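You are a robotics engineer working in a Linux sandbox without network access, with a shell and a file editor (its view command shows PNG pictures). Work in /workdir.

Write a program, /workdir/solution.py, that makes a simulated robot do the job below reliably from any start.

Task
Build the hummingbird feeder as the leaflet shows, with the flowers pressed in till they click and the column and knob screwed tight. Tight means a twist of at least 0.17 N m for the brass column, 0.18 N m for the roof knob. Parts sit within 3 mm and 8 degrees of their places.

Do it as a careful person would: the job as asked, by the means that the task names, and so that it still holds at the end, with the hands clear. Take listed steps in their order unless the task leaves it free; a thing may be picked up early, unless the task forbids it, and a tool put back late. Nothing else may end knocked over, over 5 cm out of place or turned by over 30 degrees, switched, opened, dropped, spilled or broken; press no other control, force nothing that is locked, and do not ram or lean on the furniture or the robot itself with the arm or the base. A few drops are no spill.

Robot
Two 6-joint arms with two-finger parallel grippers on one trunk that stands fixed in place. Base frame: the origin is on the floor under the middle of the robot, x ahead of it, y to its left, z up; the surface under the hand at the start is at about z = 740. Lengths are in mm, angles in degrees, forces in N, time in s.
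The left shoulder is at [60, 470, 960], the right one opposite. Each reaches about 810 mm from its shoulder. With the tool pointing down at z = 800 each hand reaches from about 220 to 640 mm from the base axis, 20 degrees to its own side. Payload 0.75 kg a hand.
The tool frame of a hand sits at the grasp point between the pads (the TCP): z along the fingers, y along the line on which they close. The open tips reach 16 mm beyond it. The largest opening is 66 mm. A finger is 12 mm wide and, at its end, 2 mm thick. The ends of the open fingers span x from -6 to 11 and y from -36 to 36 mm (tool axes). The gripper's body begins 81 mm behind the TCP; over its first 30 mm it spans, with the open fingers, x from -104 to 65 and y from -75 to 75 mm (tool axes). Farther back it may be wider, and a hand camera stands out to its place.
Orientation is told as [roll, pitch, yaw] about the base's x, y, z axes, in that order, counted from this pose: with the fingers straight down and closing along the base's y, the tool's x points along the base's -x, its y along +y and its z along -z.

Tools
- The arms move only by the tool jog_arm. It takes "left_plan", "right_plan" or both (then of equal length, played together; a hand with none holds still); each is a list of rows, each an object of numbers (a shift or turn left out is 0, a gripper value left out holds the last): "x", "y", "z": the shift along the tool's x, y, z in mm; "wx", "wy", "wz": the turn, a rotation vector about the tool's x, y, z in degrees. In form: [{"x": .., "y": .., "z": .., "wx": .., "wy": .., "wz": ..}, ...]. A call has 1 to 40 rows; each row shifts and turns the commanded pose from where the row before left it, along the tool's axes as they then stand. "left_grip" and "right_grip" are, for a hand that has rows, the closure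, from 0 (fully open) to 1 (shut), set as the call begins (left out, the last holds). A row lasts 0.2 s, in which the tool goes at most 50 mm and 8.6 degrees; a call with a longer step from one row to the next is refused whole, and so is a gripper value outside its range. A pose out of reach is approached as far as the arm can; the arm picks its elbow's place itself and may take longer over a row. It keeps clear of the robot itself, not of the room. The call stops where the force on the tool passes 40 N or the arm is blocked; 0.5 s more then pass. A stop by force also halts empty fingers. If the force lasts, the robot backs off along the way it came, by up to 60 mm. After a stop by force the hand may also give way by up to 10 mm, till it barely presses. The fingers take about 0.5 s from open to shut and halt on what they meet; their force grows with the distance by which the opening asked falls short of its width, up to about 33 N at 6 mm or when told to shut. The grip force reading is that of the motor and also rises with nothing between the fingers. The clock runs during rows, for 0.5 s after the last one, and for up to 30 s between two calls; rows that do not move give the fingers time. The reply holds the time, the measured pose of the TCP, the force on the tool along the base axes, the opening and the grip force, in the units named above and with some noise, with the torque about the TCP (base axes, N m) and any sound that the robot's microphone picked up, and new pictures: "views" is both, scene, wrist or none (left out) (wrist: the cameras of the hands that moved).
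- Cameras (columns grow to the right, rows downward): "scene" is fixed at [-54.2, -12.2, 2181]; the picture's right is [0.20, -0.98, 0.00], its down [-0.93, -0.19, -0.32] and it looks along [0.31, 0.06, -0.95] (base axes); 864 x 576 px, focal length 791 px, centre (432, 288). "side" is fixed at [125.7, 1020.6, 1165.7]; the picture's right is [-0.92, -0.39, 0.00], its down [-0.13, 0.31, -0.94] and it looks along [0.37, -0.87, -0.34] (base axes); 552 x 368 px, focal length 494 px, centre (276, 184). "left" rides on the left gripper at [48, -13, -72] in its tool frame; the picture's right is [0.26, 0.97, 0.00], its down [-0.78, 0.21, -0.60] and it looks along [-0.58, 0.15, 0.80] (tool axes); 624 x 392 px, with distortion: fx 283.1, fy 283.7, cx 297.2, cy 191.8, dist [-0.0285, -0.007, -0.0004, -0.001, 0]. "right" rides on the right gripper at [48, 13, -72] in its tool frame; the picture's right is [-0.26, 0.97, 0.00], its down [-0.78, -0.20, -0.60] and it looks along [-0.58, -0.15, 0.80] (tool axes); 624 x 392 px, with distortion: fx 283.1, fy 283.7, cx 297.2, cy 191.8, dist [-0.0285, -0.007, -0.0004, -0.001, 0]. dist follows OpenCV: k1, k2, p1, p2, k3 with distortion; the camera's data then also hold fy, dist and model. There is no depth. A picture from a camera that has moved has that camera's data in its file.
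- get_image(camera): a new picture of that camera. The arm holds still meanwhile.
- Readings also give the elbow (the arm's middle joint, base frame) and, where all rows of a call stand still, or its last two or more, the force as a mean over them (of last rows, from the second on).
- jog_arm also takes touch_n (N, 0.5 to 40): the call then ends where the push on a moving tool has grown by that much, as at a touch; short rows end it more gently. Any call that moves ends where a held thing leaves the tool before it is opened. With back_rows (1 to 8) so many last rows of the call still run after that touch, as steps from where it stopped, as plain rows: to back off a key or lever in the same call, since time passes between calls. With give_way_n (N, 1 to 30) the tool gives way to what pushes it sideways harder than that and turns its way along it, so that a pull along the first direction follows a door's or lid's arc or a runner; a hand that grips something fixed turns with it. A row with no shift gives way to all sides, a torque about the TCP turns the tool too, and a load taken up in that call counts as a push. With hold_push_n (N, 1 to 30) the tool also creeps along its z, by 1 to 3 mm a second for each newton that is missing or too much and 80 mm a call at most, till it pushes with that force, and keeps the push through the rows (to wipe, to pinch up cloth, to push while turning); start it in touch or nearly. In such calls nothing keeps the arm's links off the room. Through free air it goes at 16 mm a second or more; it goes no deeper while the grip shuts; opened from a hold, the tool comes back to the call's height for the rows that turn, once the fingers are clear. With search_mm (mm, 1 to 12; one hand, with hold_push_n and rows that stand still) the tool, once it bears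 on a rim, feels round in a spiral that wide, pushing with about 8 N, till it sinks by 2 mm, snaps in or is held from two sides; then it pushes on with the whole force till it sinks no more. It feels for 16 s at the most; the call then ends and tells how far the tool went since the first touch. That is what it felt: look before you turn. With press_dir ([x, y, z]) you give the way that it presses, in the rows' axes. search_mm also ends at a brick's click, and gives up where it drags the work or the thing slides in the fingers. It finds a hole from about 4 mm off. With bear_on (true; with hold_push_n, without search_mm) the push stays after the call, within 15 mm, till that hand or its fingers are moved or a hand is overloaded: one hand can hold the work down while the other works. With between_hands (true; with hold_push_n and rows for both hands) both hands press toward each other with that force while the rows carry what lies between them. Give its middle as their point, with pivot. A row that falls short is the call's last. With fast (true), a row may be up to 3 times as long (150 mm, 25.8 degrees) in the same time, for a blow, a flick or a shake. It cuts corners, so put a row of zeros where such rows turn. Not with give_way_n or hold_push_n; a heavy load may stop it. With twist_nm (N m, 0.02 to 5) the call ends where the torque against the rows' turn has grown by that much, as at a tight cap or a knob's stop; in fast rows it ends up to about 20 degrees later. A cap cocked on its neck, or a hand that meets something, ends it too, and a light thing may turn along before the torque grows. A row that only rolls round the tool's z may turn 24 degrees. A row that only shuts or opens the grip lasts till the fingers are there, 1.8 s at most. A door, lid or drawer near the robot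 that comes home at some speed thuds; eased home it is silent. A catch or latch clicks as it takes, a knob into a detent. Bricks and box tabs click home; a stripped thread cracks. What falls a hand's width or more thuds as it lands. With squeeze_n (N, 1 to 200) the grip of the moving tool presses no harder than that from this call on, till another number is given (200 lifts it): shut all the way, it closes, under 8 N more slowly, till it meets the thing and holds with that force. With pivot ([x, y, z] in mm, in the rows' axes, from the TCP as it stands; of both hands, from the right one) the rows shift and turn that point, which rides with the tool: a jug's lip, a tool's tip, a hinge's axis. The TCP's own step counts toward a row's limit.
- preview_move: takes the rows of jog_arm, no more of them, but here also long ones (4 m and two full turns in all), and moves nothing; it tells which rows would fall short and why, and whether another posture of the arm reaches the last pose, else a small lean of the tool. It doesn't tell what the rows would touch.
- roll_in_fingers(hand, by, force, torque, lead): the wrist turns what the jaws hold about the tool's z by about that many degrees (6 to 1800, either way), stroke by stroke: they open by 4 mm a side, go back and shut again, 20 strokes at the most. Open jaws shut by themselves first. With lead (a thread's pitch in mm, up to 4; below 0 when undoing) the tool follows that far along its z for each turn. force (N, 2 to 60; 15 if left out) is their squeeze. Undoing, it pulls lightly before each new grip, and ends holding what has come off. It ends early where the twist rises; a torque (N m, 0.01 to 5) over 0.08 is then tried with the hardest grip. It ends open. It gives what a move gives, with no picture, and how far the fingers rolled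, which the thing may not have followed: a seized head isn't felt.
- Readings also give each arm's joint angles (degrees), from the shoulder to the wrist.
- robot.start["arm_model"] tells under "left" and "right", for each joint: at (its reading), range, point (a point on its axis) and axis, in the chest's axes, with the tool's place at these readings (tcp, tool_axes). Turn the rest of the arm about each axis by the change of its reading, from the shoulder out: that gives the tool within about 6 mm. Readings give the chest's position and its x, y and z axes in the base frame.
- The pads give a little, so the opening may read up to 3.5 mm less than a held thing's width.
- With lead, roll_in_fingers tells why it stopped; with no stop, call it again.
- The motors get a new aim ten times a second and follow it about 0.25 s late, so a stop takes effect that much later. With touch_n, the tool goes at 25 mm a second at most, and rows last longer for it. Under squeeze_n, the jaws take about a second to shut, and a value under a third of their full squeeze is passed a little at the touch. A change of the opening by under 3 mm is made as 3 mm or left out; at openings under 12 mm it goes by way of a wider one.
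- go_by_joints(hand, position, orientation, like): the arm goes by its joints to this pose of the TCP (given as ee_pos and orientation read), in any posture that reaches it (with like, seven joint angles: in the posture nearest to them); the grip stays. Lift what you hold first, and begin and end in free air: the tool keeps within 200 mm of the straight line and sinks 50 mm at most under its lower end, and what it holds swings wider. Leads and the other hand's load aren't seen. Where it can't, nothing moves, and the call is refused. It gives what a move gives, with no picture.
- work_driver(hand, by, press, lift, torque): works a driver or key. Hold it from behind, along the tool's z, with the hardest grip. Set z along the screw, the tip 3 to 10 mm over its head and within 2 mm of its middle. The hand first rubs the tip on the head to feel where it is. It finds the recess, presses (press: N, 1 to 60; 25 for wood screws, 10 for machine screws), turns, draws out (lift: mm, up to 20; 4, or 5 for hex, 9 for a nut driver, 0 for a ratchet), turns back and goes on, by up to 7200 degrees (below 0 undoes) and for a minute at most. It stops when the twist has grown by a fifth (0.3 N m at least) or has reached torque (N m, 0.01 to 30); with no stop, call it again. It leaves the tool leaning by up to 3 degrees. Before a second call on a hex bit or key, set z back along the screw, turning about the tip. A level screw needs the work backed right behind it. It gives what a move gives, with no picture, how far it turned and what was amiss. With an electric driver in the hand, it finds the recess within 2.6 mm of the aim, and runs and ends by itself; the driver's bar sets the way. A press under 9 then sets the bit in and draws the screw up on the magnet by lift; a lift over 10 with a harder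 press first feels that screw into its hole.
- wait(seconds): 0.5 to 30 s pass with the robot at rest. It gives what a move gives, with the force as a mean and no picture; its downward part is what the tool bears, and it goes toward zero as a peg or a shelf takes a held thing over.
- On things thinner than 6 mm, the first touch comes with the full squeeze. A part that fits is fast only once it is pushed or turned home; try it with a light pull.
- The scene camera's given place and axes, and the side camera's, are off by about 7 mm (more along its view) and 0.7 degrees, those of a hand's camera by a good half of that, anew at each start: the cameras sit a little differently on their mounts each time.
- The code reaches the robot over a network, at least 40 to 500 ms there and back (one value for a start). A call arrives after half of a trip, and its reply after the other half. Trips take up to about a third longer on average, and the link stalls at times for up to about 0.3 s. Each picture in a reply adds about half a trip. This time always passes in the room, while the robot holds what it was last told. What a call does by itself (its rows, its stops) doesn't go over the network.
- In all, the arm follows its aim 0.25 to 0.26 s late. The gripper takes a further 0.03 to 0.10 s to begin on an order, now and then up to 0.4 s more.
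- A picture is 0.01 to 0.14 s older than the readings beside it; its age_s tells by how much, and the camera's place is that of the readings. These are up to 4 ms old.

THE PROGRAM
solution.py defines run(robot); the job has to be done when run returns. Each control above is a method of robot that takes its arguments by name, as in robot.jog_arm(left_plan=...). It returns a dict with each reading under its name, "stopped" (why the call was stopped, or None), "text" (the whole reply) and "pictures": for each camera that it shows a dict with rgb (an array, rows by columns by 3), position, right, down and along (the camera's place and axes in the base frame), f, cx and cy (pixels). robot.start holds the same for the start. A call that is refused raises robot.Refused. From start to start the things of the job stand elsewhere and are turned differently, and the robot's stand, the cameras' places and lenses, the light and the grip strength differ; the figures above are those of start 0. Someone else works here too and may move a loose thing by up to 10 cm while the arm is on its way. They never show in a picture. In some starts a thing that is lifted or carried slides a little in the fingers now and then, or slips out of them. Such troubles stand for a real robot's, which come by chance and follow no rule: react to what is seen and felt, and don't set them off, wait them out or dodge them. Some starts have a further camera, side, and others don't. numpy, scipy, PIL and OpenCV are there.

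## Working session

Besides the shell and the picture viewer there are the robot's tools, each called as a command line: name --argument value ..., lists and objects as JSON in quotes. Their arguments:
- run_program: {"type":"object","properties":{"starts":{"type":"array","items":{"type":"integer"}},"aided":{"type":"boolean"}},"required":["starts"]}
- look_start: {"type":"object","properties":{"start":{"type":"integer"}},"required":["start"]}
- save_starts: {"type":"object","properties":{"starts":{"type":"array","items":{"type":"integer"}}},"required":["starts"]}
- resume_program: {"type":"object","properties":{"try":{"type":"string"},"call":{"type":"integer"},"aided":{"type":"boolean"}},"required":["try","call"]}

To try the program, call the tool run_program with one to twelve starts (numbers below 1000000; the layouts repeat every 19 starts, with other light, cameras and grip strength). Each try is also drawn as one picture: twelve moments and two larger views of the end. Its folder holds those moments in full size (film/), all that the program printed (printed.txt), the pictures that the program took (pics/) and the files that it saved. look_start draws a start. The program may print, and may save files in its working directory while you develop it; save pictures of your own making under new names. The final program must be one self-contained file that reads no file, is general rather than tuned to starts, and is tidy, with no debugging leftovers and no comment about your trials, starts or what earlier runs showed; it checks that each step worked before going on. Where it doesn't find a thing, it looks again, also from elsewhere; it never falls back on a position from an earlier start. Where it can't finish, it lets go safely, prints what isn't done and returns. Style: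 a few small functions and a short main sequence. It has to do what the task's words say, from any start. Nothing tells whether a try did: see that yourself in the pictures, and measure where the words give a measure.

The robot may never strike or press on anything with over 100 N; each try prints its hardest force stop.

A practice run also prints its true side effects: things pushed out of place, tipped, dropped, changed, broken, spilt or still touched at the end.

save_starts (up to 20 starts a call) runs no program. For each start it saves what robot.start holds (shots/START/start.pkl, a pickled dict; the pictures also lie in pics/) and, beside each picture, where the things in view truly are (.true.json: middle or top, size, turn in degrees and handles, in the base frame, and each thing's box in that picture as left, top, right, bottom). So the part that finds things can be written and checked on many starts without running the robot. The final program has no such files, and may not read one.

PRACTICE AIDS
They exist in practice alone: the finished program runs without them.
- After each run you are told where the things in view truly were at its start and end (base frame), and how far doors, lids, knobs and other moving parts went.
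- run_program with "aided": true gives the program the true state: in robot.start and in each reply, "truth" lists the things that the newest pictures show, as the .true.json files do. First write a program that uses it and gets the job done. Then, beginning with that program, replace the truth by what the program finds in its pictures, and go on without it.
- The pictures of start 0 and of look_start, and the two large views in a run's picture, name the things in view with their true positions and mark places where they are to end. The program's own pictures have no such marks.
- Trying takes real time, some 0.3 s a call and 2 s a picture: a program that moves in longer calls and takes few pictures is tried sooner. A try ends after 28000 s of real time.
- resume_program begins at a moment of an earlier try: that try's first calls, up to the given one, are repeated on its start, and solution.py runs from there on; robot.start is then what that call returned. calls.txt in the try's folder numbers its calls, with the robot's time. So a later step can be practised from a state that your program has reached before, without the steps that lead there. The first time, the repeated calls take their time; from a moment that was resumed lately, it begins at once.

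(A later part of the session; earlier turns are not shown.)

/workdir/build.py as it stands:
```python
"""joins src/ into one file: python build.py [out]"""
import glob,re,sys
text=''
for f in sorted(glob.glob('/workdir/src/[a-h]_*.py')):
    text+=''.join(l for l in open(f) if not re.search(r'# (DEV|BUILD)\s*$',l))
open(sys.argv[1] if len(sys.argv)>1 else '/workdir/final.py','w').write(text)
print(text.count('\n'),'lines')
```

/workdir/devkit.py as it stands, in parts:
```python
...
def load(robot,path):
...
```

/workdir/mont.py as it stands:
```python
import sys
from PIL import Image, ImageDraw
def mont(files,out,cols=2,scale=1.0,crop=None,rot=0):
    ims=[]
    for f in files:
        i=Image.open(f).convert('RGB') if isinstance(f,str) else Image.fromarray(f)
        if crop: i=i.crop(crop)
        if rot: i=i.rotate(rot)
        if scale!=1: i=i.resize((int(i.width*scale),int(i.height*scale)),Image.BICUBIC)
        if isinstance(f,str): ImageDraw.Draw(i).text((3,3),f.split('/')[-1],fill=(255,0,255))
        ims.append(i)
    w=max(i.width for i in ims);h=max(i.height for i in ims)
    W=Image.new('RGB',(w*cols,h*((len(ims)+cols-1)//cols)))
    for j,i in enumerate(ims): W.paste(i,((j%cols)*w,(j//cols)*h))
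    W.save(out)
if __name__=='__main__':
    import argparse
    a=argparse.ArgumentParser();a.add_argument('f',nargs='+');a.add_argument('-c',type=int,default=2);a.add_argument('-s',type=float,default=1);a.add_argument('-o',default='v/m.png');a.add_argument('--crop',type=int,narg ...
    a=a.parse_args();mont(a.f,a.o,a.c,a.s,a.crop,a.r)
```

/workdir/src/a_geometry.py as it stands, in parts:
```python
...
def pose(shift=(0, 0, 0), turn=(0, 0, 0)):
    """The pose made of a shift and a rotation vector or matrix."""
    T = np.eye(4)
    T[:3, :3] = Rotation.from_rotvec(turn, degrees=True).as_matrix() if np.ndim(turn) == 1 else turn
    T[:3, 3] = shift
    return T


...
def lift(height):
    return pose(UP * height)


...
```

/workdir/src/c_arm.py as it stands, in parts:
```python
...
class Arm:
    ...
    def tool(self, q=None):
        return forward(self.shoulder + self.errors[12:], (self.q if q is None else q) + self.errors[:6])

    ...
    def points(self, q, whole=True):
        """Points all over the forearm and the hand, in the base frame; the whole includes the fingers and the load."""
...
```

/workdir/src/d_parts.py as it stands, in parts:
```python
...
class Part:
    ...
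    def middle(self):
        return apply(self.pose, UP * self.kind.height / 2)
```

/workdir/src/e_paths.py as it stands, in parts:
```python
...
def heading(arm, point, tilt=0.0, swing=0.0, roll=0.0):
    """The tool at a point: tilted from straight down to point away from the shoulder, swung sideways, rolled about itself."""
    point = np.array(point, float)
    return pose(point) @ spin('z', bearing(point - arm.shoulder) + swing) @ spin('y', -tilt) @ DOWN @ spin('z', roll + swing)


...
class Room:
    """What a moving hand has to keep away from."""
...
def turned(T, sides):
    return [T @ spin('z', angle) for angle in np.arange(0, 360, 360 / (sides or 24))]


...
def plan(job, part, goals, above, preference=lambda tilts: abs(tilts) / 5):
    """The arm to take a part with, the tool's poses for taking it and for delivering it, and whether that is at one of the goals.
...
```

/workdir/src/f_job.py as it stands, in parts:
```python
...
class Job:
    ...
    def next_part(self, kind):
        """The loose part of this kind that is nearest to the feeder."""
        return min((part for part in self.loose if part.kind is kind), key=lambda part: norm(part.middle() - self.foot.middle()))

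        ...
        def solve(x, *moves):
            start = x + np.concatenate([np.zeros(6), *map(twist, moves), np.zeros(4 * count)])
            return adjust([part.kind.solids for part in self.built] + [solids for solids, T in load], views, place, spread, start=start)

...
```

```bash
cd /workdir && cat t57.py && cat devkit.py && python build.py && python -c "import final" && (python -m pyflakes final.py 2>&1 | head -20); ls runs | tail -12
```

```text
from devkit import *
from h_build import *
job=load(None,'runs/047_start25/state_13.pkl');arm=job.arms[1]
q,w=reply_at('047_start25',925);job.arms[0].q=q['left'];arm.q=q['right'];arm.width=66
d=np.loadtxt('runs/047_start25/trace.txt');e=d[d[:,0]==926][0];end=e[8:14];stop=e[2:8]
room=Room(job,arm)
roof=job.built[-1]
print('roof',roof.pose[:3,3])
path=room.way(arm.tool(end))
for q in path+[stop]:
    T=arm.tool(q);P=arm.points(q);dd,ii=room.things.query(P);k=dd.argmin()
    print(q.round(),T[:3,3].round(),round(dd[k]),'tool pt',apply(inv(T),P[k]).round(),'thing',room.things.data[ii[k]].round())
"""dev harness: logging robot wrapper, checkpoints, overlays"""
import sys,pickle,os,time,glob
sys.path.insert(0,'/workdir/src')
import numpy as np,cv2
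np.set_printoptions(precision=2,suppress=True,linewidth=220)
CAP=1800
class Logged:
    def __init__(s,robot,n0=0):
        s._r=robot;s.start=robot.start;s.Refused=robot.Refused;s.n=n0;s.f=open('calls.log','w');s.truth=robot.start.get('truth');s.clock=robot.start['clock']
    def note(s,arm,rep):
        if arm.side+'_moment' in rep:
            with open('trace.txt','a') as f: print(s.n,int(arm.side=='left'),*arm.q,*arm.aim,*rep[arm.side+'_wrist_force'],*rep[arm.side+'_moment'],file=f)
    def remarks(s,rep):
        return ' / '.join(l for l in rep['text'].split('\n') if not l.startswith(('left_','right_','clock','chest','left joints','right joints','truth','stops so far')))
    def __getattr__(s,name):
        if name.startswith('_'): raise AttributeError(name)
        def f(**kw):
            if s.n>CAP: raise RuntimeError('call cap')
            s.n+=1;rep=getattr(s._r,name)(**kw);s.clock=rep.get('clock',s.clock)
            if rep.get('truth'): s.truth=rep['truth']
            h=kw.get('hand') or kw.get('camera') or ('left' if 'left_plan' in kw else 'right')
            k={a:(len(b) if a.endswith('_plan') else b) for a,b in kw.items()}
            print(s.n,round(s.clock,1),name,k,'|',*[rep.get(h+x) for x in('_ee_pos','_orientation','_wrist_force','_moment','_width','_finger_force')],'|',rep.get('stopped'),s.remarks(rep),file=s.f,flush=True)
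            return rep
        return f
def save(job,name):
    r=job.robot
    import d_parts as D
    class P(pickle.Pickler):
        def persistent_id(s,o): return 'robot' if o is r else o.name if type(o).__name__=='Kind' and o in D.KINDS else None
    for a in job.arms: a.reply={k:v for k,v in a.reply.items() if k!='pictures'}
    if name!='survey': job.views=None
    P(open(f'state_{name}.pkl','wb')).dump((r.n,job));print('== checkpoint',name,'call',r.n,'t',round(r.clock))
def load(robot,path):
    import d_parts as D
    KN={k.name:k for k in vars(D).values() if isinstance(k,D.Kind)}
    class U(pickle.Unpickler):
        def persistent_load(s,k): return robot if k=='robot' else KN[k]
    n,job=U(open(path,'rb')).load()
    if robot is not None: robot.n=n
    for v in list(getattr(job,'views',None) or [])+list(getattr(job,'shots',None) or []):
        if hasattr(v,'others'): v.other_hand=v.others[0]
        if not hasattr(v,'screen'): v.screen=[]
    for p in job.loose+job.built: p.handle=None
    for a in job.arms:
        if not hasattr(a,'balance'):
            import b_vision as B
            sv=job if getattr(job,'views',None) else None
            if sv is None:
                f=os.path.join(os.path.dirname(path),'state_survey.pkl');sv=U(open(f,'rb')).load()[1] if os.path.exists(f) else None
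            a.balance=B.colour_balance([v for v in sv.views if v.arm.side==a.side]) if sv else np.ones(3,np.float32)
    return job
def overlay(view,items,name=None,scale=2):
    from a_geometry import apply
    im=cv2.resize(view.rgb,None,fx=scale,fy=scale,interpolation=cv2.INTER_CUBIC)
    for S,T in items:
        X,U,N=view.outline(S,T,[o for o in items if o[0] is not S])
        for u in U: cv2.circle(im,tuple((((u+.5)*scale-.5)*16).astype(int)),12,(0,255,255),-1,cv2.LINE_AA,4)
    if name: cv2.imwrite(name,im[...,::-1])
    return im
TN={'feeder foot':'FOOT','ant moat':'MOAT','bamboo spacer':'SPACER','perch ring':'PERCH','nectar basin':'BASIN','feeder cover':'COVER','feeder roof':'ROOF','feeder flower':'FLOWER','brass column':'COLUMN','roof knob':'KNOB'}
def truth_parts(things):
    import d_parts as D
    out=[]
    for t in things:
        if t['name'] in TN:
            k=getattr(D,TN[t['name']]);out.append(D.Part(k,D.pose(t['centre'])@D.spin('z',t['yaw'])@D.spin('y',t['tilt'])@D.lift(-t['size'][2]/2)))
    return out
def layout(n):
    import json
    th={}
    for f in sorted(glob.glob(f'/workdir/shots/{n%19}/pics/*.true.json')):
        for t in json.load(open(f))['things']: th[(t['name'],tuple(t['centre']))]=t
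    return list(th.values())
def picfile(run,call):
    """picture file of a get_image call of a run (call numbers of calls.log)"""
    calls=[int(l.split()[0]) for l in open(f'/workdir/runs/{run}/calls.log') if ' get_image ' in l]
    files=sorted((f for f in glob.glob(f'/workdir/runs/{run}/pics/*.png') if not os.path.basename(f).startswith('000')),key=lambda f:int(os.path.basename(f).split('_')[0]))
    return files[len(files)-len(calls)+calls.index(call)]
def reply_at(run,call):
    """q, width of both arms at a call"""
    q={}
    for l in open(f'/workdir/runs/{run}/trace.txt'):
        v=l.split()
        if int(v[0])<=call: q['left' if v[1]=='1' else 'right']=np.array(v[2:8],float)
    w={}
    for l in open(f'/workdir/runs/{run}/calls.log'):
        if int(l.split()[0])<=call and 'jog_arm' in l:
            w['left' if 'left_plan' in l else 'right']=float(l.split('|')[1].split()[-2])
    return q,w
def view_at(job,run,call):
    import json,b_vision as B,c_arm as C
    f=picfile(run,call);p=json.load(open(f[:-3]+'json'));p['rgb']=cv2.imread(f)[...,::-1].copy()
    q,w=reply_at(run,call)
    for a in job.arms: a.q=q.get(a.side,a.q);a.width=w.get(a.side,a.width)
    arm=job.arms[0 if 'left' in f.split('/')[-1] else 1]
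    v=B.View(arm,p)
    v.other_hand=(B.finger_lumps(arm.other.width)+[B.Lump(C.BODY)],arm.other.tool())
    return v
1852 lines
python3.13: No module named pyflakes
046_start37
046_start39
046_start41
046_start45
047_start21
047_start25
047_start34
047_start38
047_start40
047_start42
047_start43
047_start44
```

```bash
cd /workdir && cat > t60.py <<'EOF'
from devkit import *
from h_build import *
import time
job=load(None,'runs/047_start25/state_13.pkl');arm=job.arms[1]
print([p.kind.name for p in job.loose],[p.kind.name for p in job.built])
print([p.middle().round() for p in job.loose], job.foot.pose[:3,3])
part=job.next_part(KNOB)
seats=turned(lift(233),0)
t=time.time()
a,T,end,final=plan(job,part,[lift(8)@job.foot.pose@s for s in seats],5+28)
print(time.time()-t)
for b in job.arms:
    b.width=66
    b.q=b.solve(heading(b,(330,.9*b.shoulder[1],1020)),USUAL)
room=Room(job,a)
t=time.time()
path=room.way(T@lift(-65))
print(time.time()-t)
for q in path[::3]+[path[-1],a.solve(T,USUAL)]:
    TT=a.tool(q);P=a.points(q,whole=False);dd,ii=room.things.query(P);k=dd.argmin()
    print(q.round(),TT[:3,3].round(),round(dd[k]))
EOF
python t60.py; sed -n '/checkpoint 13/,$p' runs/047_start25/log.txt | cut -c1-170 | head -30
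```

```text
['knob'] ['foot', 'ant moat', 'spacer', 'perch ring', 'basin', 'cover', 'column', 'roof']
[array([ 298., -225.,  755.])] [365.64  62.08 741.68]
  plan knob right tilt 30 final [364.  60. 983.] cost 15 here 8
1.3918590545654297
0.05132699012756348
[  9. -15. 114.   0.  81.  -3.] [ 330. -423. 1020.] 313
[ 12. -10. 116.   7.  76. -25.] [ 338. -388.  986.] 278
[ 14.  -4. 117.  13.  70. -46.] [ 341. -354.  952.] 242
[ 16.   1. 119.  20.  65. -68.] [ 339. -323.  919.] 211
[ 19.   7. 120.  26.  60. -89.] [ 334. -295.  887.] 177
[  21.   12.  122.   33.   55. -111.] [ 326. -271.  853.] 136
[  23.   18.  124.   39.   50. -133.] [ 315. -253.  820.] 92
[  23.   18.  124.   39.   50. -133.] [ 315. -253.  820.] 92
[  29.   27.  124.   48.   41. -139.] [ 298. -226.  763.] 30
== checkpoint 13 call 924 t 1845
  plan knob right tilt -40 final [364.  60. 983.] cost 14 here 0
  jog: right stopped in row 12 (right hand): the force on the tool passed its limit at 51 N (the readings are from after the stop); the commanded pose is now the measured
Trouble: the right hand was stopped: stopped in row 12 (right hand): the force on the tool passed its limit at 51 N (the readings are from after the stop); the commanded 
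TROUBLE at call 926 
  rebase left [-0.4  0.6 -2.2  1.1  1.1 -0.2]
  rebase right [-0.1  0.2 -1.2  1.1 -0.1 -1.7]
  found feeder [364.26  62.28 740.14] -0.0 0.59
  track [0.69 0.71] [ 0.25 -0.92 -1.71 -0.1   0.01  0.32] other [ 0.37 -0.11  1.34] [0.95 1.34 2.4 ] [0.77 1.68 2.69] hold  top [ 0.4 -0.4  0.3 -0. ] [0.68 0.8  0.   0.69
  no view from left
  rebase left [-0.2  0.1  0.5 -1.7 -0.5  0.8]
  as expected? 0.69 [ 298.88 -223.56  739.51]
  plan knob right tilt -40 final [364.  61. 979.] cost 14 here 0
  rebase right [-1.1 -0.4  1.  -2.1 -0.4  0.8]
  seen [ 0.03 -0.37  0.96  0.09  0.2   1.  ] 0.59 0.79
  touched 27.7 6.6
  gripped 26.9 [0.09 1.63 0.37] 30.5
  rebase right [-0.3 -2.   0.2 -0.6  0.1 -0.2]
  hold [ 0.28  0.18 -2.24 -0.69 -1.06 -0.52] 0.57 26.9
  track [0.72 0.73 0.73] [ 1.94  0.1   1.35 -0.5  -0.01 -0.  ] other [-1.73  1.03 -1.51] [-2.91 -0.57 -1.25] hold [-0.27 -0.03  0.33 -0.58 -0.28 -0.68] top [-0.  -0.   0.
   peck [0.2 0.4 0.5] [-0.2  0.2  0.1] [-0.7 -0.3 -3.8] [-0.3, -0.7, 5.6]
  lowered 1 [-0.21 -0.21  1.2   0.16  0.23 -0.27] [-4.2, -2.4, 1.0]
  track [0.67 0.68] [ 0.72 -0.13  2.1  -0.37 -0.14  0.06] other [-3.3   0.12 -1.49] hold  top [0.3 0.2 0.5 0.2] [0.   0.   0.   0.   0.   0.19 0.   0.74 0.54]
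  top 0.54 0.48 0.5
== checkpoint 14 call 990 t 2031
  track [0.69] [-0.4  -0.24  0.67 -0.02 -0.2   0.03] other hold  top [ 0.2 -0.2  0.2  0.1] [0.   0.   0.   0.   0.   0.   0.   0.68 0.62]
   stroke 179.0 [-1.71  0.33 14.03] 26.9 0.03
  track [0.7] [ 0.09  0.12  0.6  -0.21 -0.35 -0.03] other hold  top [ 0.3  0.   0.1 -0.1] [0.   0.   0.   0.   0.   0.   0.   0.64 0.69]
   stroke 180.0 [-0.47  1.   12.38] 26.5 0.03
  track [0.7] [-0.46 -0.38  0.45 -0.16 -0.33  0.02] other hold  top [ 0.3 -0.1  0.1  0.1] [0.   0.   0.   0.   0.   0.   0.   0.66 0.68]
```

run_program --starts '[46,47,48,49,50,51,52,53]' --aided true

```text
start 46: the program ran to its end; ended at 1695 s after 843 calls; force stops 0; side effects: none; picture: runs/048_start46/film.png
truly, at the start (base frame, mm): feeder foot middle [511.0, 51.0, 824.0], turned -100.0 degrees; ant moat middle [349.0, 163.0, 757.0], turned -89.0 degrees; bamboo spacer middle [381.0, 247.0, 757.0], turned -44.0 degrees; perch ring middle [427.0, 459.0, 750.0], turned 10.0 degrees; nectar basin middle [500.0, 211.0, 754.0], turned -85.0 degrees; feeder cover middle [537.0, -106.0, 750.0], turned -95.0 degrees; feeder roof middle [544.0, -275.0, 757.0], turned -89.0 degrees; feeder flower middle [362.0, -111.0, 753.0], turned -173.0 degrees; feeder flower middle [346.0, -415.0, 753.0], turned -80.0 degrees; feeder flower middle [336.0, -246.0, 753.0], turned -26.0 degrees; feeder flower middle [360.0, 61.0, 753.0], turned -103.0 degrees; brass column middle [350.0, -313.0, 751.0], turned -156.0 degrees; roof knob middle [440.0, -278.0, 763.0], turned -178.0 degrees; shaft cap middle [435.0, -441.0, 758.0], turned -90.0 degrees; crab trap leaflet middle [731.0, -157.0, 873.0], turned 90.0 degrees; steel thumb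 nut middle [435.0, -511.0, 757.0], turned -90.0 degrees
truly, at the end (base frame, mm): feeder foot middle [387.0, 60.0, 824.0], turned 122.0 degrees; ant moat middle [386.0, 61.0, 775.0], turned -58.0 degrees; bamboo spacer middle [386.0, 61.0, 809.0], turned -35.0 degrees; perch ring middle [387.0, 60.0, 836.0], turned -60.0 degrees; nectar basin middle [387.0, 60.0, 860.0], turned -153.0 degrees; feeder cover middle [387.0, 60.0, 884.0], turned -65.0 degrees; feeder roof middle [387.0, 60.0, 949.0], turned -13.0 degrees; feeder flower middle [426.0, 79.0, 880.0], turned 40.0 degrees; feeder flower middle [405.0, 22.0, 880.0], turned 148.0 degrees; feeder flower middle [348.0, 42.0, 880.0], turned 54.0 degrees; feeder flower middle [368.0, 99.0, 880.0], turned -61.0 degrees; brass column middle [387.0, 60.0, 936.0], turned 112.0 degrees; roof knob middle [387.0, 60.0, 981.0], turned -148.0 degrees; shaft cap middle [435.0, -441.0, 758.0], turned -90.0 degrees; steel thumb nut middle [435.0, -511.0, 757.0], turned -90.0 degrees; little crank middle [500.0, -529.0, 781.0], turned -90.0 degrees
The feeder is built.

start 47: the program ran to its end; ended at 1952 s after 1213 calls; force stops 0; side effects: none; picture: runs/048_start47/film.png
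truly, at the start (base frame, mm): feeder foot middle [469.0, -82.0, 824.0], turned -93.0 degrees; ant moat middle [304.0, 55.0, 757.0], turned 13.0 degrees; bamboo spacer middle [290.0, -222.0, 757.0], turned -133.0 degrees; perch ring middle [486.0, 227.0, 750.0], turned -91.0 degrees; nectar basin middle [482.0, 69.0, 754.0], turned -87.0 degrees; feeder cover middle [481.0, -240.0, 750.0], turned -1.0 degrees; feeder roof middle [485.0, -416.0, 757.0], turned -95.0 degrees; feeder flower middle [294.0, -127.0, 753.0], turned -47.0 degrees; feeder flower middle [288.0, -335.0, 753.0], turned 20.0 degrees; feeder flower middle [289.0, -401.0, 753.0], turned 166.0 degrees; feeder flower middle [356.0, -104.0, 753.0], turned -172.0 degrees; brass column middle [332.0, -508.0, 751.0], turned -2.0 degrees; roof knob middle [325.0, -52.0, 755.0], turned -179.0 degrees; crab trap leaflet middle [681.0, -307.0, 873.0], turned 90.0 degrees; shaft cap middle [385.0, -591.0, 758.0], turned -90.0 degrees
truly, at the end (base frame, mm): feeder foot middle [404.0, 102.0, 824.0], turned -89.0 degrees; ant moat middle [404.0, 102.0, 775.0], turned -84.0 degrees; bamboo spacer middle [402.0, 102.0, 809.0], turned 122.0 degrees; perch ring middle [404.0, 102.0, 836.0], turned 177.0 degrees; nectar basin middle [404.0, 102.0, 860.0], turned -93.0 degrees; feeder cover middle [404.0, 102.0, 884.0], turned -93.0 degrees; feeder roof middle [404.0, 102.0, 949.0], turned -172.0 degrees; feeder flower middle [447.0, 99.0, 880.0], turned -6.0 degrees; feeder flower middle [406.0, 145.0, 880.0], turned 176.0 degrees; feeder flower middle [361.0, 104.0, 880.0], turned -75.0 degrees; feeder flower middle [401.0, 59.0, 880.0], turned 133.0 degrees; brass column middle [404.0, 102.0, 936.0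], turned 70.0 degrees; roof knob middle [404.0, 102.0, 981.0], turned -104.0 degrees; shaft cap middle [385.0, -591.0, 758.0], turned -90.0 degrees; steel thumb nut middle [385.0, -661.0, 757.0], turned -90.0 degrees; steering oar middle [570.0, 566.0, 782.0], turned -90.0 degrees
Trouble: the knob does not go in
The feeder is built.

start 48: the program ran to its end; ended at 2004 s after 865 calls; force stops 0; side effects: none; picture: runs/048_start48/film.png
truly, at the start (base frame, mm): feeder foot middle [382.0, 4.0, 824.0], turned -169.0 degrees; ant moat middle [377.0, 153.0, 757.0], turned 57.0 degrees; bamboo spacer middle [366.0, 248.0, 757.0], turned -138.0 degrees; perch ring middle [501.0, 331.0, 750.0], turned -90.0 degrees; nectar basin middle [542.0, 103.0, 754.0], turned -77.0 degrees; feeder cover middle [525.0, -156.0, 750.0], turned -86.0 degrees; feeder roof middle [549.0, -314.0, 757.0], turned -91.0 degrees; feeder flower middle [388.0, -342.0, 753.0], turned -167.0 degrees; feeder flower middle [559.0, -42.0, 753.0], turned -85.0 degrees; feeder flower middle [340.0, -306.0, 753.0], turned 6.0 degrees; feeder flower middle [343.0, -221.0, 753.0], turned -94.0 degrees; brass column middle [404.0, -403.0, 751.0], turned 161.0 degrees; roof knob middle [359.0, -142.0, 755.0], turned 77.0 degrees; shaft cap middle [435.0, -491.0, 758.0], turned -90.0 degrees; hummingbird feeder leaflet middle [729.0, 217.0, 873.0], turned -90.0 degrees
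truly, at the end (base frame, mm): feeder foot middle [389.0, 79.0, 824.0], turned -136.0 degrees; ant moat middle [389.0, 79.0, 775.0], turned 44.0 degrees; bamboo spacer middle [390.0, 79.0, 809.0], turned -112.0 degrees; perch ring middle [389.0, 80.0, 836.0], turned -136.0 degrees; nectar basin middle [390.0, 79.0, 860.0], turned -136.0 degrees; feeder cover middle [390.0, 79.0, 884.0], turned -136.0 degrees; feeder roof middle [549.0, -314.0, 757.0], turned -91.0 degrees; feeder flower middle [359.0, 49.0, 880.0], turned -48.0 degrees; feeder flower middle [420.0, 48.0, 880.0], turned -75.0 degrees; feeder flower middle [360.0, 110.0, 880.0], turned 99.0 degrees; feeder flower middle [421.0, 109.0, 881.0], turned 14.0 degrees; brass column middle [390.0, -430.0, 751.0], turned -93.0 degrees; roof knob middle [359.0, -142.0, 755.0], turned 77.0 degrees; shaft cap middle [435.0, -491.0, 758.0], turned -90.0 degrees; steel thumb nut middle [435.0, -561.0, 757.0], turned -90.0 degrees; little crank middle [500.0, -579.0, 781.0], turned -90.0 degrees
Trouble: the column is not in the fingers
Trouble: the column is not in the fingers
Trouble: the column is not in the fingers
Trouble: the column is not in the fingers
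Trouble: the column is not in the fingers
Trouble: the column is not in the fingers
Trouble: the column is not in the fingers
Giving up, as this step keeps going wrong. Not done: column, screwing the column, roof, knob, screwing the kno

start 49: the program ran to its end; ended at 1478 s after 832 calls; force stops 0; side effects: none; picture: runs/048_start49/film.png
truly, at the start (base frame, mm): feeder foot middle [478.0, -79.0, 824.0], turned -68.0 degrees; ant moat middle [330.0, 67.0, 757.0], turned -163.0 degrees; bamboo spacer middle [296.0, -264.0, 757.0], turned 80.0 degrees; perch ring middle [422.0, 325.0, 750.0], turned -36.0 degrees; nectar basin middle [474.0, 122.0, 754.0], turned 171.0 degrees; feeder cover middle [480.0, -240.0, 750.0], turned -89.0 degrees; feeder roof middle [496.0, -405.0, 757.0], turned -88.0 degrees; feeder flower middle [389.0, -472.0, 761.0], turned 139.0 degrees; feeder flower middle [345.0, -104.0, 753.0], turned 13.0 degrees; feeder flower middle [306.0, -162.0, 753.0], turned 38.0 degrees; feeder flower middle [303.0, -486.0, 753.0], turned 27.0 degrees; brass column middle [415.0, -518.0, 751.0], turned 73.0 degrees; roof knob middle [313.0, -322.0, 755.0], turned -179.0 degrees; hummingbird feeder leaflet middle [679.0, 117.0, 873.0], turned -90.0 degrees; crab trap leaflet middle [681.0, -307.0, 873.0], turned 90.0 degrees; shaft cap middle [385.0, -591.0, 758.0], turned -90.0 degrees
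truly, at the end (base frame, mm): feeder foot middle [414.0, -81.0, 824.0], turned -149.0 degrees; ant moat middle [414.0, -81.0, 775.0], turned -60.0 degrees; bamboo spacer middle [414.0, -82.0, 809.0], turned -72.0 degrees; perch ring middle [414.0, -81.0, 836.0], turned -153.0 degrees; nectar basin middle [414.0, -81.0, 860.0], turned -153.0 degrees; feeder cover middle [414.0, -81.0, 884.0], turned -65.0 degrees; feeder roof middle [414.0, -81.0, 949.0], turned -123.0 degrees; feeder flower middle [375.0, -100.0, 880.0], turned 104.0 degrees; feeder flower middle [396.0, -42.0, 880.0], turned 82.0 degrees; feeder flower middle [453.0, -63.0, 880.0], turned -21.0 degrees; feeder flower middle [433.0, -120.0, 880.0], turned 13.0 degrees; brass column middle [414.0, -81.0, 936.0], turned 39.0 degrees; roof knob middle [414.0, -81.0, 981.0], turned -162.0 degrees; shaft cap middle [385.0, -591.0, 758.0], turned -90.0 degrees; steering oar middle [570.0, 566.0, 782.0], turned -90.0 degrees; steel thumb nut middle [385.0, -661.0, 757.0], turned -90.0 degrees
The feeder is built.

start 50: the program ran to its end; ended at 1497 s after 841 calls; force stops 0; side effects: none; picture: runs/048_start50/film.png
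truly, at the start (base frame, mm): feeder foot middle [508.0, 54.0, 824.0], turned -107.0 degrees; ant moat middle [354.0, 95.0, 757.0], turned 73.0 degrees; bamboo spacer middle [376.0, 310.0, 757.0], turned 172.0 degrees; perch ring middle [528.0, 377.0, 750.0], turned -90.0 degrees; nectar basin middle [530.0, 215.0, 754.0], turned -86.0 degrees; feeder cover middle [529.0, -109.0, 750.0], turned 176.0 degrees; feeder roof middle [540.0, -277.0, 757.0], turned -102.0 degrees; feeder flower middle [388.0, -80.0, 753.0], turned 110.0 degrees; feeder flower middle [347.0, -269.0, 753.0], turned -124.0 degrees; feeder flower middle [336.0, -195.0, 753.0], turned 16.0 degrees; feeder flower middle [354.0, -379.0, 753.0], turned 64.0 degrees; brass column middle [347.0, -9.0, 751.0], turned 16.0 degrees; roof knob middle [369.0, -139.0, 755.0], turned -136.0 degrees; shaft cap middle [435.0, -441.0, 758.0], turned -90.0 degrees
truly, at the end (base frame, mm): feeder foot middle [423.0, 107.0, 824.0], turned -61.0 degrees; ant moat middle [423.0, 107.0, 775.0], turned -151.0 degrees; bamboo spacer middle [423.0, 108.0, 809.0], turned 94.0 degrees; perch ring middle [423.0, 107.0, 836.0], turned -154.0 degrees; nectar basin middle [424.0, 107.0, 860.0], turned -64.0 degrees; feeder cover middle [424.0, 107.0, 884.0], turned 116.0 degrees; feeder roof middle [423.0, 107.0, 949.0], turned 9.0 degrees; feeder flower middle [442.0, 68.0, 880.0], turned 75.0 degrees; feeder flower middle [405.0, 146.0, 880.0], turned -21.0 degrees; feeder flower middle [462.0, 126.0, 880.0], turned -137.0 degrees; feeder flower middle [385.0, 88.0, 880.0], turned 176.0 degrees; brass column middle [423.0, 107.0, 936.0], turned -21.0 degrees; roof knob middle [423.0, 107.0, 981.0], turned -81.0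 degrees; shaft cap middle [435.0, -441.0, 758.0], turned -90.0 degrees; steel thumb nut middle [435.0, -511.0, 757.0], turned -90.0 degrees; little crank middle [500.0, -529.0, 781.0], turned -90.0 degrees
The feeder is built.

start 51: the program ran to its end; ended at 1563 s after 862 calls; force stops 0; side effects: none; picture: runs/048_start51/film.png
truly, at the start (base frame, mm): feeder foot middle [445.0, 67.0, 824.0], turned -92.0 degrees; ant moat middle [354.0, 249.0, 757.0], turned -116.0 degrees; bamboo spacer middle [308.0, 32.0, 757.0], turned -57.0 degrees; perch ring middle [452.0, 437.0, 750.0], turned 105.0 degrees; nectar basin middle [485.0, 218.0, 754.0], turned -91.0 degrees; feeder cover middle [484.0, -91.0, 750.0], turned -94.0 degrees; feeder roof middle [486.0, -274.0, 757.0], turned 91.0 degrees; feeder flower middle [374.0, -29.0, 753.0], turned 94.0 degrees; feeder flower middle [293.0, 121.0, 753.0], turned -70.0 degrees; feeder flower middle [278.0, -217.0, 753.0], turned -176.0 degrees; feeder flower middle [280.0, -134.0, 753.0], turned 53.0 degrees; brass column middle [328.0, -99.0, 751.0], turned -91.0 degrees; roof knob middle [316.0, -414.0, 755.0], turned -74.0 degrees; shaft cap middle [385.0, -441.0, 758.0], turned -90.0 degrees; crab trap leaflet middle [681.0, -157.0, 873.0], turned 90.0 degrees; hummingbird feeder leaflet middle [679.0, 267.0, 873.0], turned -90.0 degrees
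truly, at the end (base frame, mm): feeder foot middle [394.0, 97.0, 824.0], turned -143.0 degrees; ant moat middle [394.0, 98.0, 775.0], turned 37.0 degrees; bamboo spacer middle [393.0, 96.0, 809.0], turned -107.0 degrees; perch ring middle [394.0, 97.0, 836.0], turned 38.0 degrees; nectar basin middle [394.0, 97.0, 860.0], turned -146.0 degrees; feeder cover middle [394.0, 97.0, 884.0], turned -145.0 degrees; feeder roof middle [394.0, 97.0, 949.0], turned 24.0 degrees; feeder flower middle [419.0, 62.0, 880.0], turned 39.0 degrees; feeder flower middle [429.0, 122.0, 880.0], turned 91.0 degrees; feeder flower middle [359.0, 73.0, 880.0], turned 94.0 degrees; feeder flower middle [370.0, 132.0, 880.0], turned 142.0 degrees; brass column middle [394.0, 97.0, 936.0], turned -119.0 degrees; roof knob middle [394.0, 97.0, 981.0], turned 119.0 degrees; shaft cap middle [385.0, -441.0, 758.0], turned -90.0 degrees; steel thumb nut middle [385.0, -511.0, 757.0], turned -90.0 degrees; little crank middle [450.0, -529.0, 781.0], turned -90.0 degrees
Trouble: no free way for the left hand
The feeder is built.

start 52: the program ran to its end; ended at 1688 s after 817 calls; force stops 0; side effects: none; picture: runs/048_start52/film.png
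truly, at the start (base frame, mm): feeder foot middle [463.0, 15.0, 824.0], turned -84.0 degrees; ant moat middle [301.0, 249.0, 757.0], turned -141.0 degrees; bamboo spacer middle [302.0, 86.0, 757.0], turned 85.0 degrees; perch ring middle [461.0, 322.0, 750.0], turned -96.0 degrees; nectar basin middle [500.0, 159.0, 754.0], turned -90.0 degrees; feeder cover middle [495.0, -159.0, 750.0], turned -100.0 degrees; feeder roof middle [488.0, -317.0, 757.0], turned -90.0 degrees; feeder flower middle [388.0, 133.0, 753.0], turned 148.0 degrees; feeder flower middle [308.0, -2.0, 753.0], turned -108.0 degrees; feeder flower middle [357.0, -40.0, 753.0], turned 173.0 degrees; feeder flower middle [301.0, -74.0, 753.0], turned -50.0 degrees; brass column middle [384.0, -436.0, 757.0], turned 90.0 degrees; roof knob middle [296.0, -382.0, 755.0], turned -106.0 degrees; hummingbird feeder leaflet middle [679.0, 217.0, 873.0], turned -90.0 degrees; shaft cap middle [385.0, -491.0, 758.0], turned -90.0 degrees; crab trap leaflet middle [681.0, -207.0, 873.0], turned 90.0 degrees
truly, at the end (base frame, mm): feeder foot middle [424.0, 100.0, 824.0], turned -62.0 degrees; ant moat middle [424.0, 100.0, 775.0], turned 22.0 degrees; bamboo spacer middle [423.0, 100.0, 809.0], turned 18.0 degrees; perch ring middle [424.0, 100.0, 836.0], turned -158.0 degrees; nectar basin middle [423.0, 100.0, 860.0], turned -62.0 degrees; feeder cover middle [424.0, 100.0, 884.0], turned -153.0 degrees; feeder roof middle [424.0, 100.0, 949.0], turned 14.0 degrees; feeder flower middle [443.0, 62.0, 880.0], turned 145.0 degrees; feeder flower middle [462.0, 120.0, 880.0], turned -21.0 degrees; feeder flower middle [404.0, 139.0, 880.0], turned 75.0 degrees; feeder flower middle [385.0, 81.0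, 880.0], turned -105.0 degrees; brass column middle [424.0, 100.0, 936.0], turned 170.0 degrees; roof knob middle [424.0, 100.0, 981.0], turned -174.0 degrees; shaft cap middle [385.0, -491.0, 758.0], turned -90.0 degrees; steel thumb nut middle [385.0, -561.0, 757.0], turned -90.0 degrees; little crank middle [450.0, -579.0, 781.0], turned -90.0 degrees
The feeder is built.

start 53: the program ran to its end; ended at 2133 s after 1106 calls; force stops 0; side effects: none; picture: runs/048_start53/film.png
truly, at the start (base frame, mm): feeder foot middle [520.0, -48.0, 824.0], turned -89.0 degrees; ant moat middle [342.0, 122.0, 757.0], turned 55.0 degrees; bamboo spacer middle [382.0, 16.0, 757.0], turned 23.0 degrees; perch ring middle [471.0, 301.0, 750.0], turned -180.0 degrees; nectar basin middle [506.0, 128.0, 754.0], turned -156.0 degrees; feeder cover middle [538.0, -206.0, 750.0], turned -96.0 degrees; feeder roof middle [516.0, -386.0, 757.0], turned 123.0 degrees; feeder flower middle [423.0, -46.0, 753.0], turned 134.0 degrees; feeder flower middle [349.0, -57.0, 753.0], turned 116.0 degrees; feeder flower middle [352.0, -197.0, 753.0], turned -132.0 degrees; feeder flower middle [426.0, -120.0, 753.0], turned 108.0 degrees; brass column middle [370.0, -273.0, 751.0], turned 178.0 degrees; roof knob middle [340.0, -350.0, 755.0], turned -107.0 degrees; shaft cap middle [435.0, -541.0, 758.0], turned -90.0 degrees; steel thumb nut middle [435.0, -611.0, 757.0], turned -90.0 degrees; crab trap leaflet middle [731.0, -257.0, 873.0], turned 90.0 degrees
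truly, at the end (base frame, mm): feeder foot middle [383.0, -86.0, 824.0], turned 4.0 degrees; ant moat middle [383.0, -87.0, 775.0], turned 94.0 degrees; bamboo spacer middle [384.0, -87.0, 809.0], turned 44.0 degrees; perch ring middle [383.0, -86.0, 836.0], turned 180.0 degrees; nectar basin middle [383.0, -86.0, 860.0], turned 91.0 degrees; feeder cover middle [383.0, -86.0, 884.0], turned -176.0 degrees; feeder roof middle [383.0, -86.0, 949.0], turned 120.0 degrees; feeder flower middle [380.0, -43.0, 880.0], turned 91.0 degrees; feeder flower middle [340.0, -89.0, 880.0], turned 34.0 degrees; feeder flower middle [385.0, -129.0, 880.0], turned 6.0 degrees; feeder flower middle [425.0, -83.0, 880.0], turned 80.0 degrees; brass column middle [383.0, -86.0, 936.0], turned 31.0 degrees; roof knob middle [383.0, -86.0, 981.0], turned -6.0 degrees; shaft cap middle [435.0, -541.0, 758.0], turned -90.0 degrees; steel thumb nut middle [435.0, -611.0, 757.0], turned -90.0 degrees; little crank middle [500.0, -629.0, 781.0], turned -90.0 degrees
Trouble: the spacer is not where it was
Trouble: no free way for the left hand
The feeder is built.
```

```bash
cd /workdir && sed -n '/checkpoint 10/,$p' runs/048_start48/log.txt | cut -c1-190 | head -90; cat fn.sh; cat pv.py
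```

```text
== checkpoint 10 call 566 t 1108
  plan column right tilt -70 final [395.  79. 907.] cost 63 here 44
  seen [-0.38  2.21 -0.09  1.55  0.12  0.65] 0.72 0.81
  touched 24.7 6.7
  gripped 24.1 [ 0.78 -0.09 -0.2 ] 31.2
  rebase right [ 1.3 -1.2  0.3 -2.  -0.6  2.7]
  jog: right heard: thud / stopped in row 5 (right hand): the held thing left the tool; the commanded pose is now the measured one
Trouble: the right hand was stopped: stopped in row 5 (right hand): the held thing left the tool; the commanded pose is now the measured one
TROUBLE at call 579 
  found feeder [393.19  78.19 740.11] -0.0 0.55
  track [0.76 0.76] [ 0.96 -0.8   0.49  0.05  0.27  0.08] other [0.69 0.77 0.57] [-0.16  3.07 -3.05] [ 0.55  2.92 -3.37] hold  top [0.5 0.2 0.9 0.7] [0.71 0.84 0.   0.77 0.32 0.82]
  as expected? 0.15 [ 439.33 -422.89  753.46]
  table [(np.float64(0.69), array([ 422., -432.,  751.]))]
  found [('column', array([ 380.52, -428.87,  748.58]), 87, np.float64(0.69))]
  pull free 18.747182037007924 [-21.21  21.21   0.  ]
  plan column right tilt 80 final [ 381. -429.  750.] cost 227 here 105
  seen [ 0.21 -0.52  0.05 -0.26 -0.03  0.07] 0.55 0.18
  touched 0.0 18.5
  gripped 0.0 [ 0.03 -0.29 -0.36] 19.1
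Trouble: the column is not in the fingers
TROUBLE at call 611 
  rebase left [ 0.2  0.1 -0.7 -1.6  0.3  1.9]
  found feeder [393.21  77.99 740.27] 0.0 0.57
  track [0.76 0.76] [ 0.11 -1.01  0.72  0.04  0.3  -0.18] other [0.75 1.04 0.51] [-0.16  2.99 -2.76] [ 0.87  3.13 -3.31] hold  top [ 0.5  0.1  0.7 -0.4] [0.7  0.83 0.   0.78 0.34 0.83]
  as expected? 0.69 [ 380.44 -428.74  748.76]
  pull free 18.713076685552437 [-21.21  21.21   0.  ]
  plan column right tilt 95 final [ 380. -429.  749.] cost 262 here 122
  seen [ 0.06 -1.17  0.03 -0.78  0.02 -0.02] 0.48 0.17
  touched 0.0 16.0
  gripped 0.0 [-0.21 -0.21  0.13] 16.4
Trouble: the column is not in the fingers
TROUBLE at call 647 
  found feeder [393.25  78.09 740.17] 0.0 0.59
  track [0.76 0.76] [ 0.23 -0.67  0.73  0.08  0.25 -0.05] other [0.77 0.99 0.33] [-0.    2.89 -2.75] [ 0.66  2.57 -3.22] hold  top [ 0.5  0.2  0.8 -0. ] [0.71 0.84 0.   0.78 0.33 0.81]
  as expected? 0.71 [ 380.52 -428.55  748.76]
  pull free 18.76333804811601 [-21.21  21.21   0.  ]
  plan column right tilt 65 final [ 381. -429.  749.] cost 307 here 147
  seen [ 0.01 -0.76 -0.09 -0.52  0.04  0.06] 0.61 0.19
  touched 0.0 17.7
  gripped 0.0 [-0.96  0.66 -1.76] 17.0
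Trouble: the column is not in the fingers
TROUBLE at call 676 
  found feeder [393.17  77.98 740.17] -0.0 0.56
  track [0.76 0.76] [ 0.16 -1.21  1.08  0.08  0.29  0.14] other [0.83 1.27 0.16] [-0.18  3.37 -3.26] [ 0.6   2.9  -3.42] hold  top [0.4 0.1 0.7 0.5] [0.69 0.85 0.   0.78 0.32 0.83]
  as expected? 0.69 [ 380.45 -428.79  748.72]
  pull free 18.681559973202692 [-21.21  21.21   0.  ]
  plan column right tilt 95 final [ 380. -429.  749.] cost 305 here 143
  seen [-0.01 -1.04 -0.03 -0.42  0.   -0.08] 0.49 0.16
  touched 0.0 16.4
  gripped 0.0 [ 1.28 -0.01  0.52] 16.5
Trouble: the column is not in the fingers
TROUBLE at call 706 
  found feeder [393.15  78.11 740.15] 0.0 0.57
  track [0.76 0.76] [ 0.42 -0.64  0.69  0.05  0.3   0.02] other [0.74 1.08 0.45] [-0.26  3.01 -2.98] [ 0.44  2.94 -3.3 ] hold  top [0.5 0.2 0.8 0. ] [0.72 0.85 0.   0.78 0.33 0.82]
  as expected? 0.68 [ 380.72 -428.9   748.23]
  pull free 18.442746727350443 [-21.21  21.21   0.  ]
  plan column right tilt 50 final [ 381. -429.  748.] cost 297 here 144
  seen [ 0.04 -0.64 -0.64  0.03  0.1   0.02] 0.62 0.52
  touched 0.0 0.1
  gripped 0.0 [ 0.76 -0.23 -0.48] 0.0
Trouble: the column is not in the fingers
TROUBLE at call 741 
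  found feeder [393.48  78.09 740.13] 0.0 0.57
  track [0.76 0.76] [ 0.51 -0.85  0.86  0.08  0.28 -0.21] other [0.63 0.99 0.44] [-0.34  2.71 -3.09] [ 0.73  2.82 -3.27] hold  top [ 0.5  0.1  0.7 -0.5] [0.7  0.84 0.   0.79 0.32 0.82]
  as expected? 0.69 [ 380.48 -428.84  748.43]
  pull free 18.53523013426171 [-21.21  21.21   0.  ]
  plan column right tilt -100 final [ 380. -429.  748.] cost 316 here 148
  seen [-0.33  0.29 -0.42 -0.55  0.04  0.03] 0.69 0.69
  touched 0.0 15.6
  gripped 0.0 [-0.13  2.01 -0.33] 14.6
Trouble: the column is not in the fingers
TROUBLE at call 772 
  found feeder [393.38  78.08 740.15] 0.0 0.56
  track [0.77 0.77] [ 0.07 -0.84  0.89  0.09  0.24  0.24] other [0.78 0.75 0.56] [ 0.06  2.97 -3.04] [ 0.64  2.77 -3.53] hold  top [0.5 0.1 0.6 0.7] [0.7  0.84 0.   0.79 0.33 0.83]
  as expected? 0.68 [ 380.48 -428.85  748.34]
  pull free 18.512988543780445 [-21.21  21.21   0.  ]
  plan column right tilt 80 final [ 380. -429.  748.] cost 350 here 167
  seen [ 0.09 -0.89  0.23 -0.59 -0.11  0.07] 0.56 0.17
  touched 0.0 25.6
  gripped 0.0 [-1.28  0.68 -2.66] 25.2
Trouble: the column is not in the fingers
TROUBLE at call 801 
  found feeder [393.38  78.24 740.14] -0.0 0.56
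  track [0.76 0.76] [ 0.19 -0.49  0.62  0.07  0.24 -0.07] other [0.99 1.23 0.17] [-0.16  3.19 -2.9 ] [ 0.7   2.85 -3.06] hold  top [ 0.5  0.1  0.9 -0.4] [0.71 0.81 0.   0.78 0.31 0.83]
  as expected? 0.69 [ 380.59 -428.69  748.63]
  pull free 18.644902991875576 [-21.21  21.21   0.  ]
  plan column right tilt 65 final [ 381. -429.  749.] cost 360 here 174
  seen [ 0.09 -1.3  -0.2  -0.89  0.14  0.06] 0.58 0.21
  touched 0.0 25.5
  gripped 0.0 [-1.78  0.62 -2.61] 25.9
c () 
{ 
    awk -v a=$2 -v b=$3 '$1>=a&&$1<=b' runs/$1/calls.log | sed 's/jog_arm//; s/right_//g; s/left_//g; s/| None//; s/None //g; s/, .squeeze_n.: 200//' | cut -c1-${4:-200}
}
q () 
{ 
    awk -v a=$2 -v b=$3 '$1>=a&&$1<=b{printf "%s %s q:",$1,$2; for(i=3;i<=8;i++) printf " %.0f",$i; printf "  aim:"; for(i=9;i<=14;i++) printf " %.0f",$i; print ""}' runs/$1/trace.txt
}
qq () 
{ 
    awk -v a=$2 -v b=$3 '$1>=a&&$1<=b{printf "%s %s q:",$1,$2; for(i=3;i<=8;i++) printf " %.2f",$i; printf "  lead:"; for(i=9;i<=14;i++) printf " %.2f",$i-$(i-6); printf "  F"; for(i=15;i<=17;i++) printf " %.0f",$i; print ""}' runs/$1/trace.txt
}
import sys
from devkit import *
from mont import mont
run=sys.argv[1];calls=[int(a) for a in sys.argv[2:]]
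mont([picfile(run,c) for c in calls],'v/m.png',2 if len(calls)<5 else 3,1 if len(calls)<5 else .8)
```

```bash
cd /workdir && . fn.sh; c 048_start48 567 612 210; grep get_image runs/048_start48/calls.log | awk '$1>560 && $1<800{printf "%s ",$1}'
```

```text
567 1123.6  {'plan': 32} | [329.0, 427.7, 1014.7] [0.4, -1.0, -10.7] [-1.8, 0.3, -3.5] [0.01, -0.02, 0.01] 66.0 0.0  
568 1130.5  {'plan': 30, 'grip': 0.0} | [399.8, -403.4, 828.9] [-0.2, -21.9, -16.7] [0.7, 0.7, 3.1] [-0.1, 0.15, -0.04] 66.0 0.1  
569 1130.5 get_image {'camera': 'right'}  | taken
570 1131.9  {'plan': 1, 'grip': 0.5151515151515151} | [400.3, -409.5, 799.8] [-1.1, -21.2, -18.4] [-3.0, -1.3, 2.6] [-0.1, 0.12, -0.07] 32.0 0.1  
571 1133.5  {'plan': 4} | [409.6, -410.6, 781.9] [-1.2, -21.2, -18.2] [-4.5, -0.8, 3.1] [-0.16, 0.08, -0.07] 32.0 0.0  
572 1134.7  {'plan': 2} | [415.1, -411.5, 772.4] [-0.7, -21.7, -18.6] [-2.3, -0.2, 3.0] [-0.15, 0.1, -0.07] 32.0 0.0  
573 1135.6  {'plan': 1} | [414.0, -413.0, 772.1] [-1.4, -21.6, -18.3] [0.3, -0.2, -2.2] [0.16, -0.06, 0.12] 32.0 0.1  
574 1137.0  {'plan': 3} | [418.5, -414.5, 760.3] [-1.0, -21.5, -18.4] [-3.6, -0.4, 1.9] [-0.1, 0.02, 0.01] 32.0 0.1  
575 1138.0  {'plan': 1} | [419.1, -414.7, 760.2] [-1.1, -21.5, -18.6] [-3.8, -2.8, 2.5] [0.15, -0.09, 0.06] 32.0 0.0  
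576 1140.0  {'plan': 1, 'squeeze_n': 5, 'grip': 1.0} | [420.0, -415.0, 759.8] [-1.4, -21.5, -18.3] [-2.9, -1.0, 1.1] [-0.02, 0.06, 0.05] 24.7 6.7  
577 1141.4  {'plan': 1, 'grip': 1.0} | [420.1, -415.0, 759.8] [-1.4, -21.5, -18.3] [-2.0, -1.8, 2.9] [-0.05, 0.02, 0.07] 24.1 31.2  
578 1142.6  {'plan': 2} | [419.5, -416.5, 797.4] [-2.2, -21.1, -18.4] [0.5, -0.2, -5.4] [0.12, -0.09, 0.06] 24.1 30.8  
579 1145.0  {'plan': 29} | [429.1, -419.9, 882.6] [-3.1, -22.5, -19.3] [2.0, -0.1, 0.6] [0.02, 0.02, -0.04] 0.0 26.1 | stopped in row 5 (right hand): the held thing left the tool; the commanded pose is now the 
580 1146.0  {'plan': 1, 'grip': 0.0} | [330.7, 428.4, 1024.4] [0.1, -1.5, -10.6] [-0.1, 0.0, -3.7] [0.01, -0.18, 0.02] 66.0 0.1  
581 1147.1  {'plan': 1, 'grip': 0.8333333333333334} | [428.8, -419.5, 882.3] [-3.0, -22.4, -19.5] [-1.5, -0.2, 0.4] [0.05, -0.11, 0.05] 11.1 0.1  
582 1148.7  {'plan': 4} | [409.5, -411.0, 917.1] [-3.4, -21.6, -19.2] [0.3, -0.3, -3.7] [0.05, -0.17, 0.07] 11.1 0.1  
583 1150.6  {'plan': 1, 'grip': 0.0} | [409.6, -411.1, 917.6] [-3.4, -21.6, -19.4] [-2.5, 0.2, -0.8] [0.03, -0.15, 0.06] 66.0 0.0  
584 1152.9  {'plan': 7, 'grip': 0.0} | [409.9, -410.0, 977.5] [-3.2, -21.5, -18.9] [-0.1, -0.9, -4.2] [0.03, -0.17, 0.07] 66.0 0.0  
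585 1155.4  {'plan': 9} | [325.9, -419.4, 1019.1] [1.9, 1.0, 12.1] [0.3, 0.6, -2.3] [-0.02, -0.19, -0.02] 66.0 0.0  
586 1159.1  {'plan': 14} | [308.9, 245.0, 973.5] [1.4, -34.6, -68.2] [3.9, -1.2, 3.0] [0.06, 0.15, -0.09] 66.0 0.0  
587 1159.1 get_image {'camera': 'left'}  | taken
588 1163.7  {'plan': 17} | [240.1, 184.5, 975.7] [2.4, -37.1, -36.6] [0.5, -0.2, 1.9] [-0.13, 0.01, -0.06] 66.0 0.1  
589 1163.7 get_image {'camera': 'left'}  | taken
590 1169.4  {'plan': 23} | [323.1, 425.0, 1014.5] [-0.2, 0.6, -12.2] [-1.8, 0.2, -2.5] [0.01, -0.07, -0.01] 66.0 0.0  
591 1175.5  {'plan': 26} | [231.3, -20.6, 969.7] [-2.7, -33.1, 31.0] [-0.8, -3.6, -0.6] [-0.14, 0.03, -0.08] 66.0 0.0  
592 1175.5 get_image {'camera': 'right'}  | taken
593 1180.3  {'plan': 18} | [341.8, -102.5, 972.3] [-0.3, -35.0, 75.4] [2.9, 3.1, 0.1] [-0.05, 0.07, 0.03] 66.0 0.1  
594 1180.3 get_image {'camera': 'right'}  | taken
595 1212.1  {'plan': 14} | [347.9, -409.0, 951.5] [2.4, 0.5, 12.6] [3.9, 2.2, -0.4] [0.05, -0.16, -0.04] 66.0 0.1  
596 1212.1 get_image {'camera': 'right'}  | taken
597 1216.9  {'plan': 18} | [280.8, -324.9, 897.0] [-1.7, -29.2, -33.1] [-0.2, -0.5, 1.6] [-0.02, 0.07, -0.03] 66.0 0.1  
598 1216.9 get_image {'camera': 'right'}  | taken
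599 1224.8  {'plan': 33} | [325.9, -526.4, 898.7] [-1.3, -32.0, 57.5] [0.2, 0.5, 0.5] [-0.1, -0.01, -0.04] 66.0 0.0  
600 1224.8 get_image {'camera': 'right'}  | taken
601 1233.8  {'plan': 19, 'grip': 0.0} | [460.0, -436.1, 828.8] [1.9, 8.3, -2.8] [-6.1, -0.3, 0.3] [0.09, -0.18, -0.06] 66.0 0.1  
602 1233.8 get_image {'camera': 'right'}  | taken
603 1235.6  {'plan': 1, 'grip': 0.7575757575757576} | [459.2, -435.5, 806.5] [1.6, 8.5, -2.7] [1.2, 0.1, 1.6] [-0.03, 0.2, -0.01] 16.0 0.0  
604 1237.2  {'plan': 4} | [457.2, -435.2, 789.2] [1.7, 8.1, -2.8] [2.3, -0.1, 2.1] [-0.06, 0.2, 0.01] 16.0 0.1  
605 1238.5  {'plan': 3} | [455.7, -435.1, 777.0] [1.7, 8.0, -2.9] [1.3, -0.1, 2.3] [-0.01, 0.18, 0.02] 16.0 0.0  
606 1239.8  {'plan': 3} | [452.4, -434.8, 763.3] [1.7, 8.3, -2.8] [2.2, -0.5, 1.6] [0.01, 0.19, 0.0] 16.0 0.2  
607 1240.8  {'plan': 1} | [451.8, -434.4, 761.8] [1.5, 8.5, -2.5] [-5.5, -0.7, 1.8] [0.06, -0.1, -0.03] 16.0 0.1  
608 1241.7  {'plan': 1} | [452.0, -434.4, 761.7] [1.5, 8.4, -2.6] [-2.5, 0.3, -1.4] [-0.03, 0.02, 0.04] 16.0 0.0  
609 1242.8  {'plan': 1} | [452.8, -435.0, 762.1] [1.5, 8.4, -2.7] [-2.2, 0.2, -2.7] [-0.01, -0.16, 0.03] 16.0 0.1  
610 1244.5  {'plan': 1, 'squeeze_n': 5, 'grip': 1.0} | [453.3, -435.1, 762.8] [1.5, 8.3, -2.9] [-0.9, 0.4, -2.3] [-0.01, 0.0, -0.01] 0.0 18.5  
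611 1245.4  {'plan': 1, 'grip': 1.0} | [453.5, -435.1, 763.0] [1.5, 8.3, -2.9] [0.3, -0.2, -1.7] [0.0, -0.04, -0.03] 0.0 19.1  
612 1246.4  {'plan': 1, 'grip': 0.0} | [323.8, 424.3, 1025.0] [-0.4, 0.8, -12.0] [0.4, -0.3, -4.9] [0.01, -0.16, -0.01] 66.0 0.0  
569 587 589 592 594 596 598 600 602 619 621 624 626 628 630 632 634 655 657 660 662 664 666 668 670 684 686 689 691 693 695 697 699 714 716 719 721 723 725 727 729 748 750 753 755 757 759 761 763 780 782 785 787 789 791 793 795 
```

```bash
cd /workdir && python pv.py 048_start48 569 596 598 600 602 763
```

```text
(no output)
```

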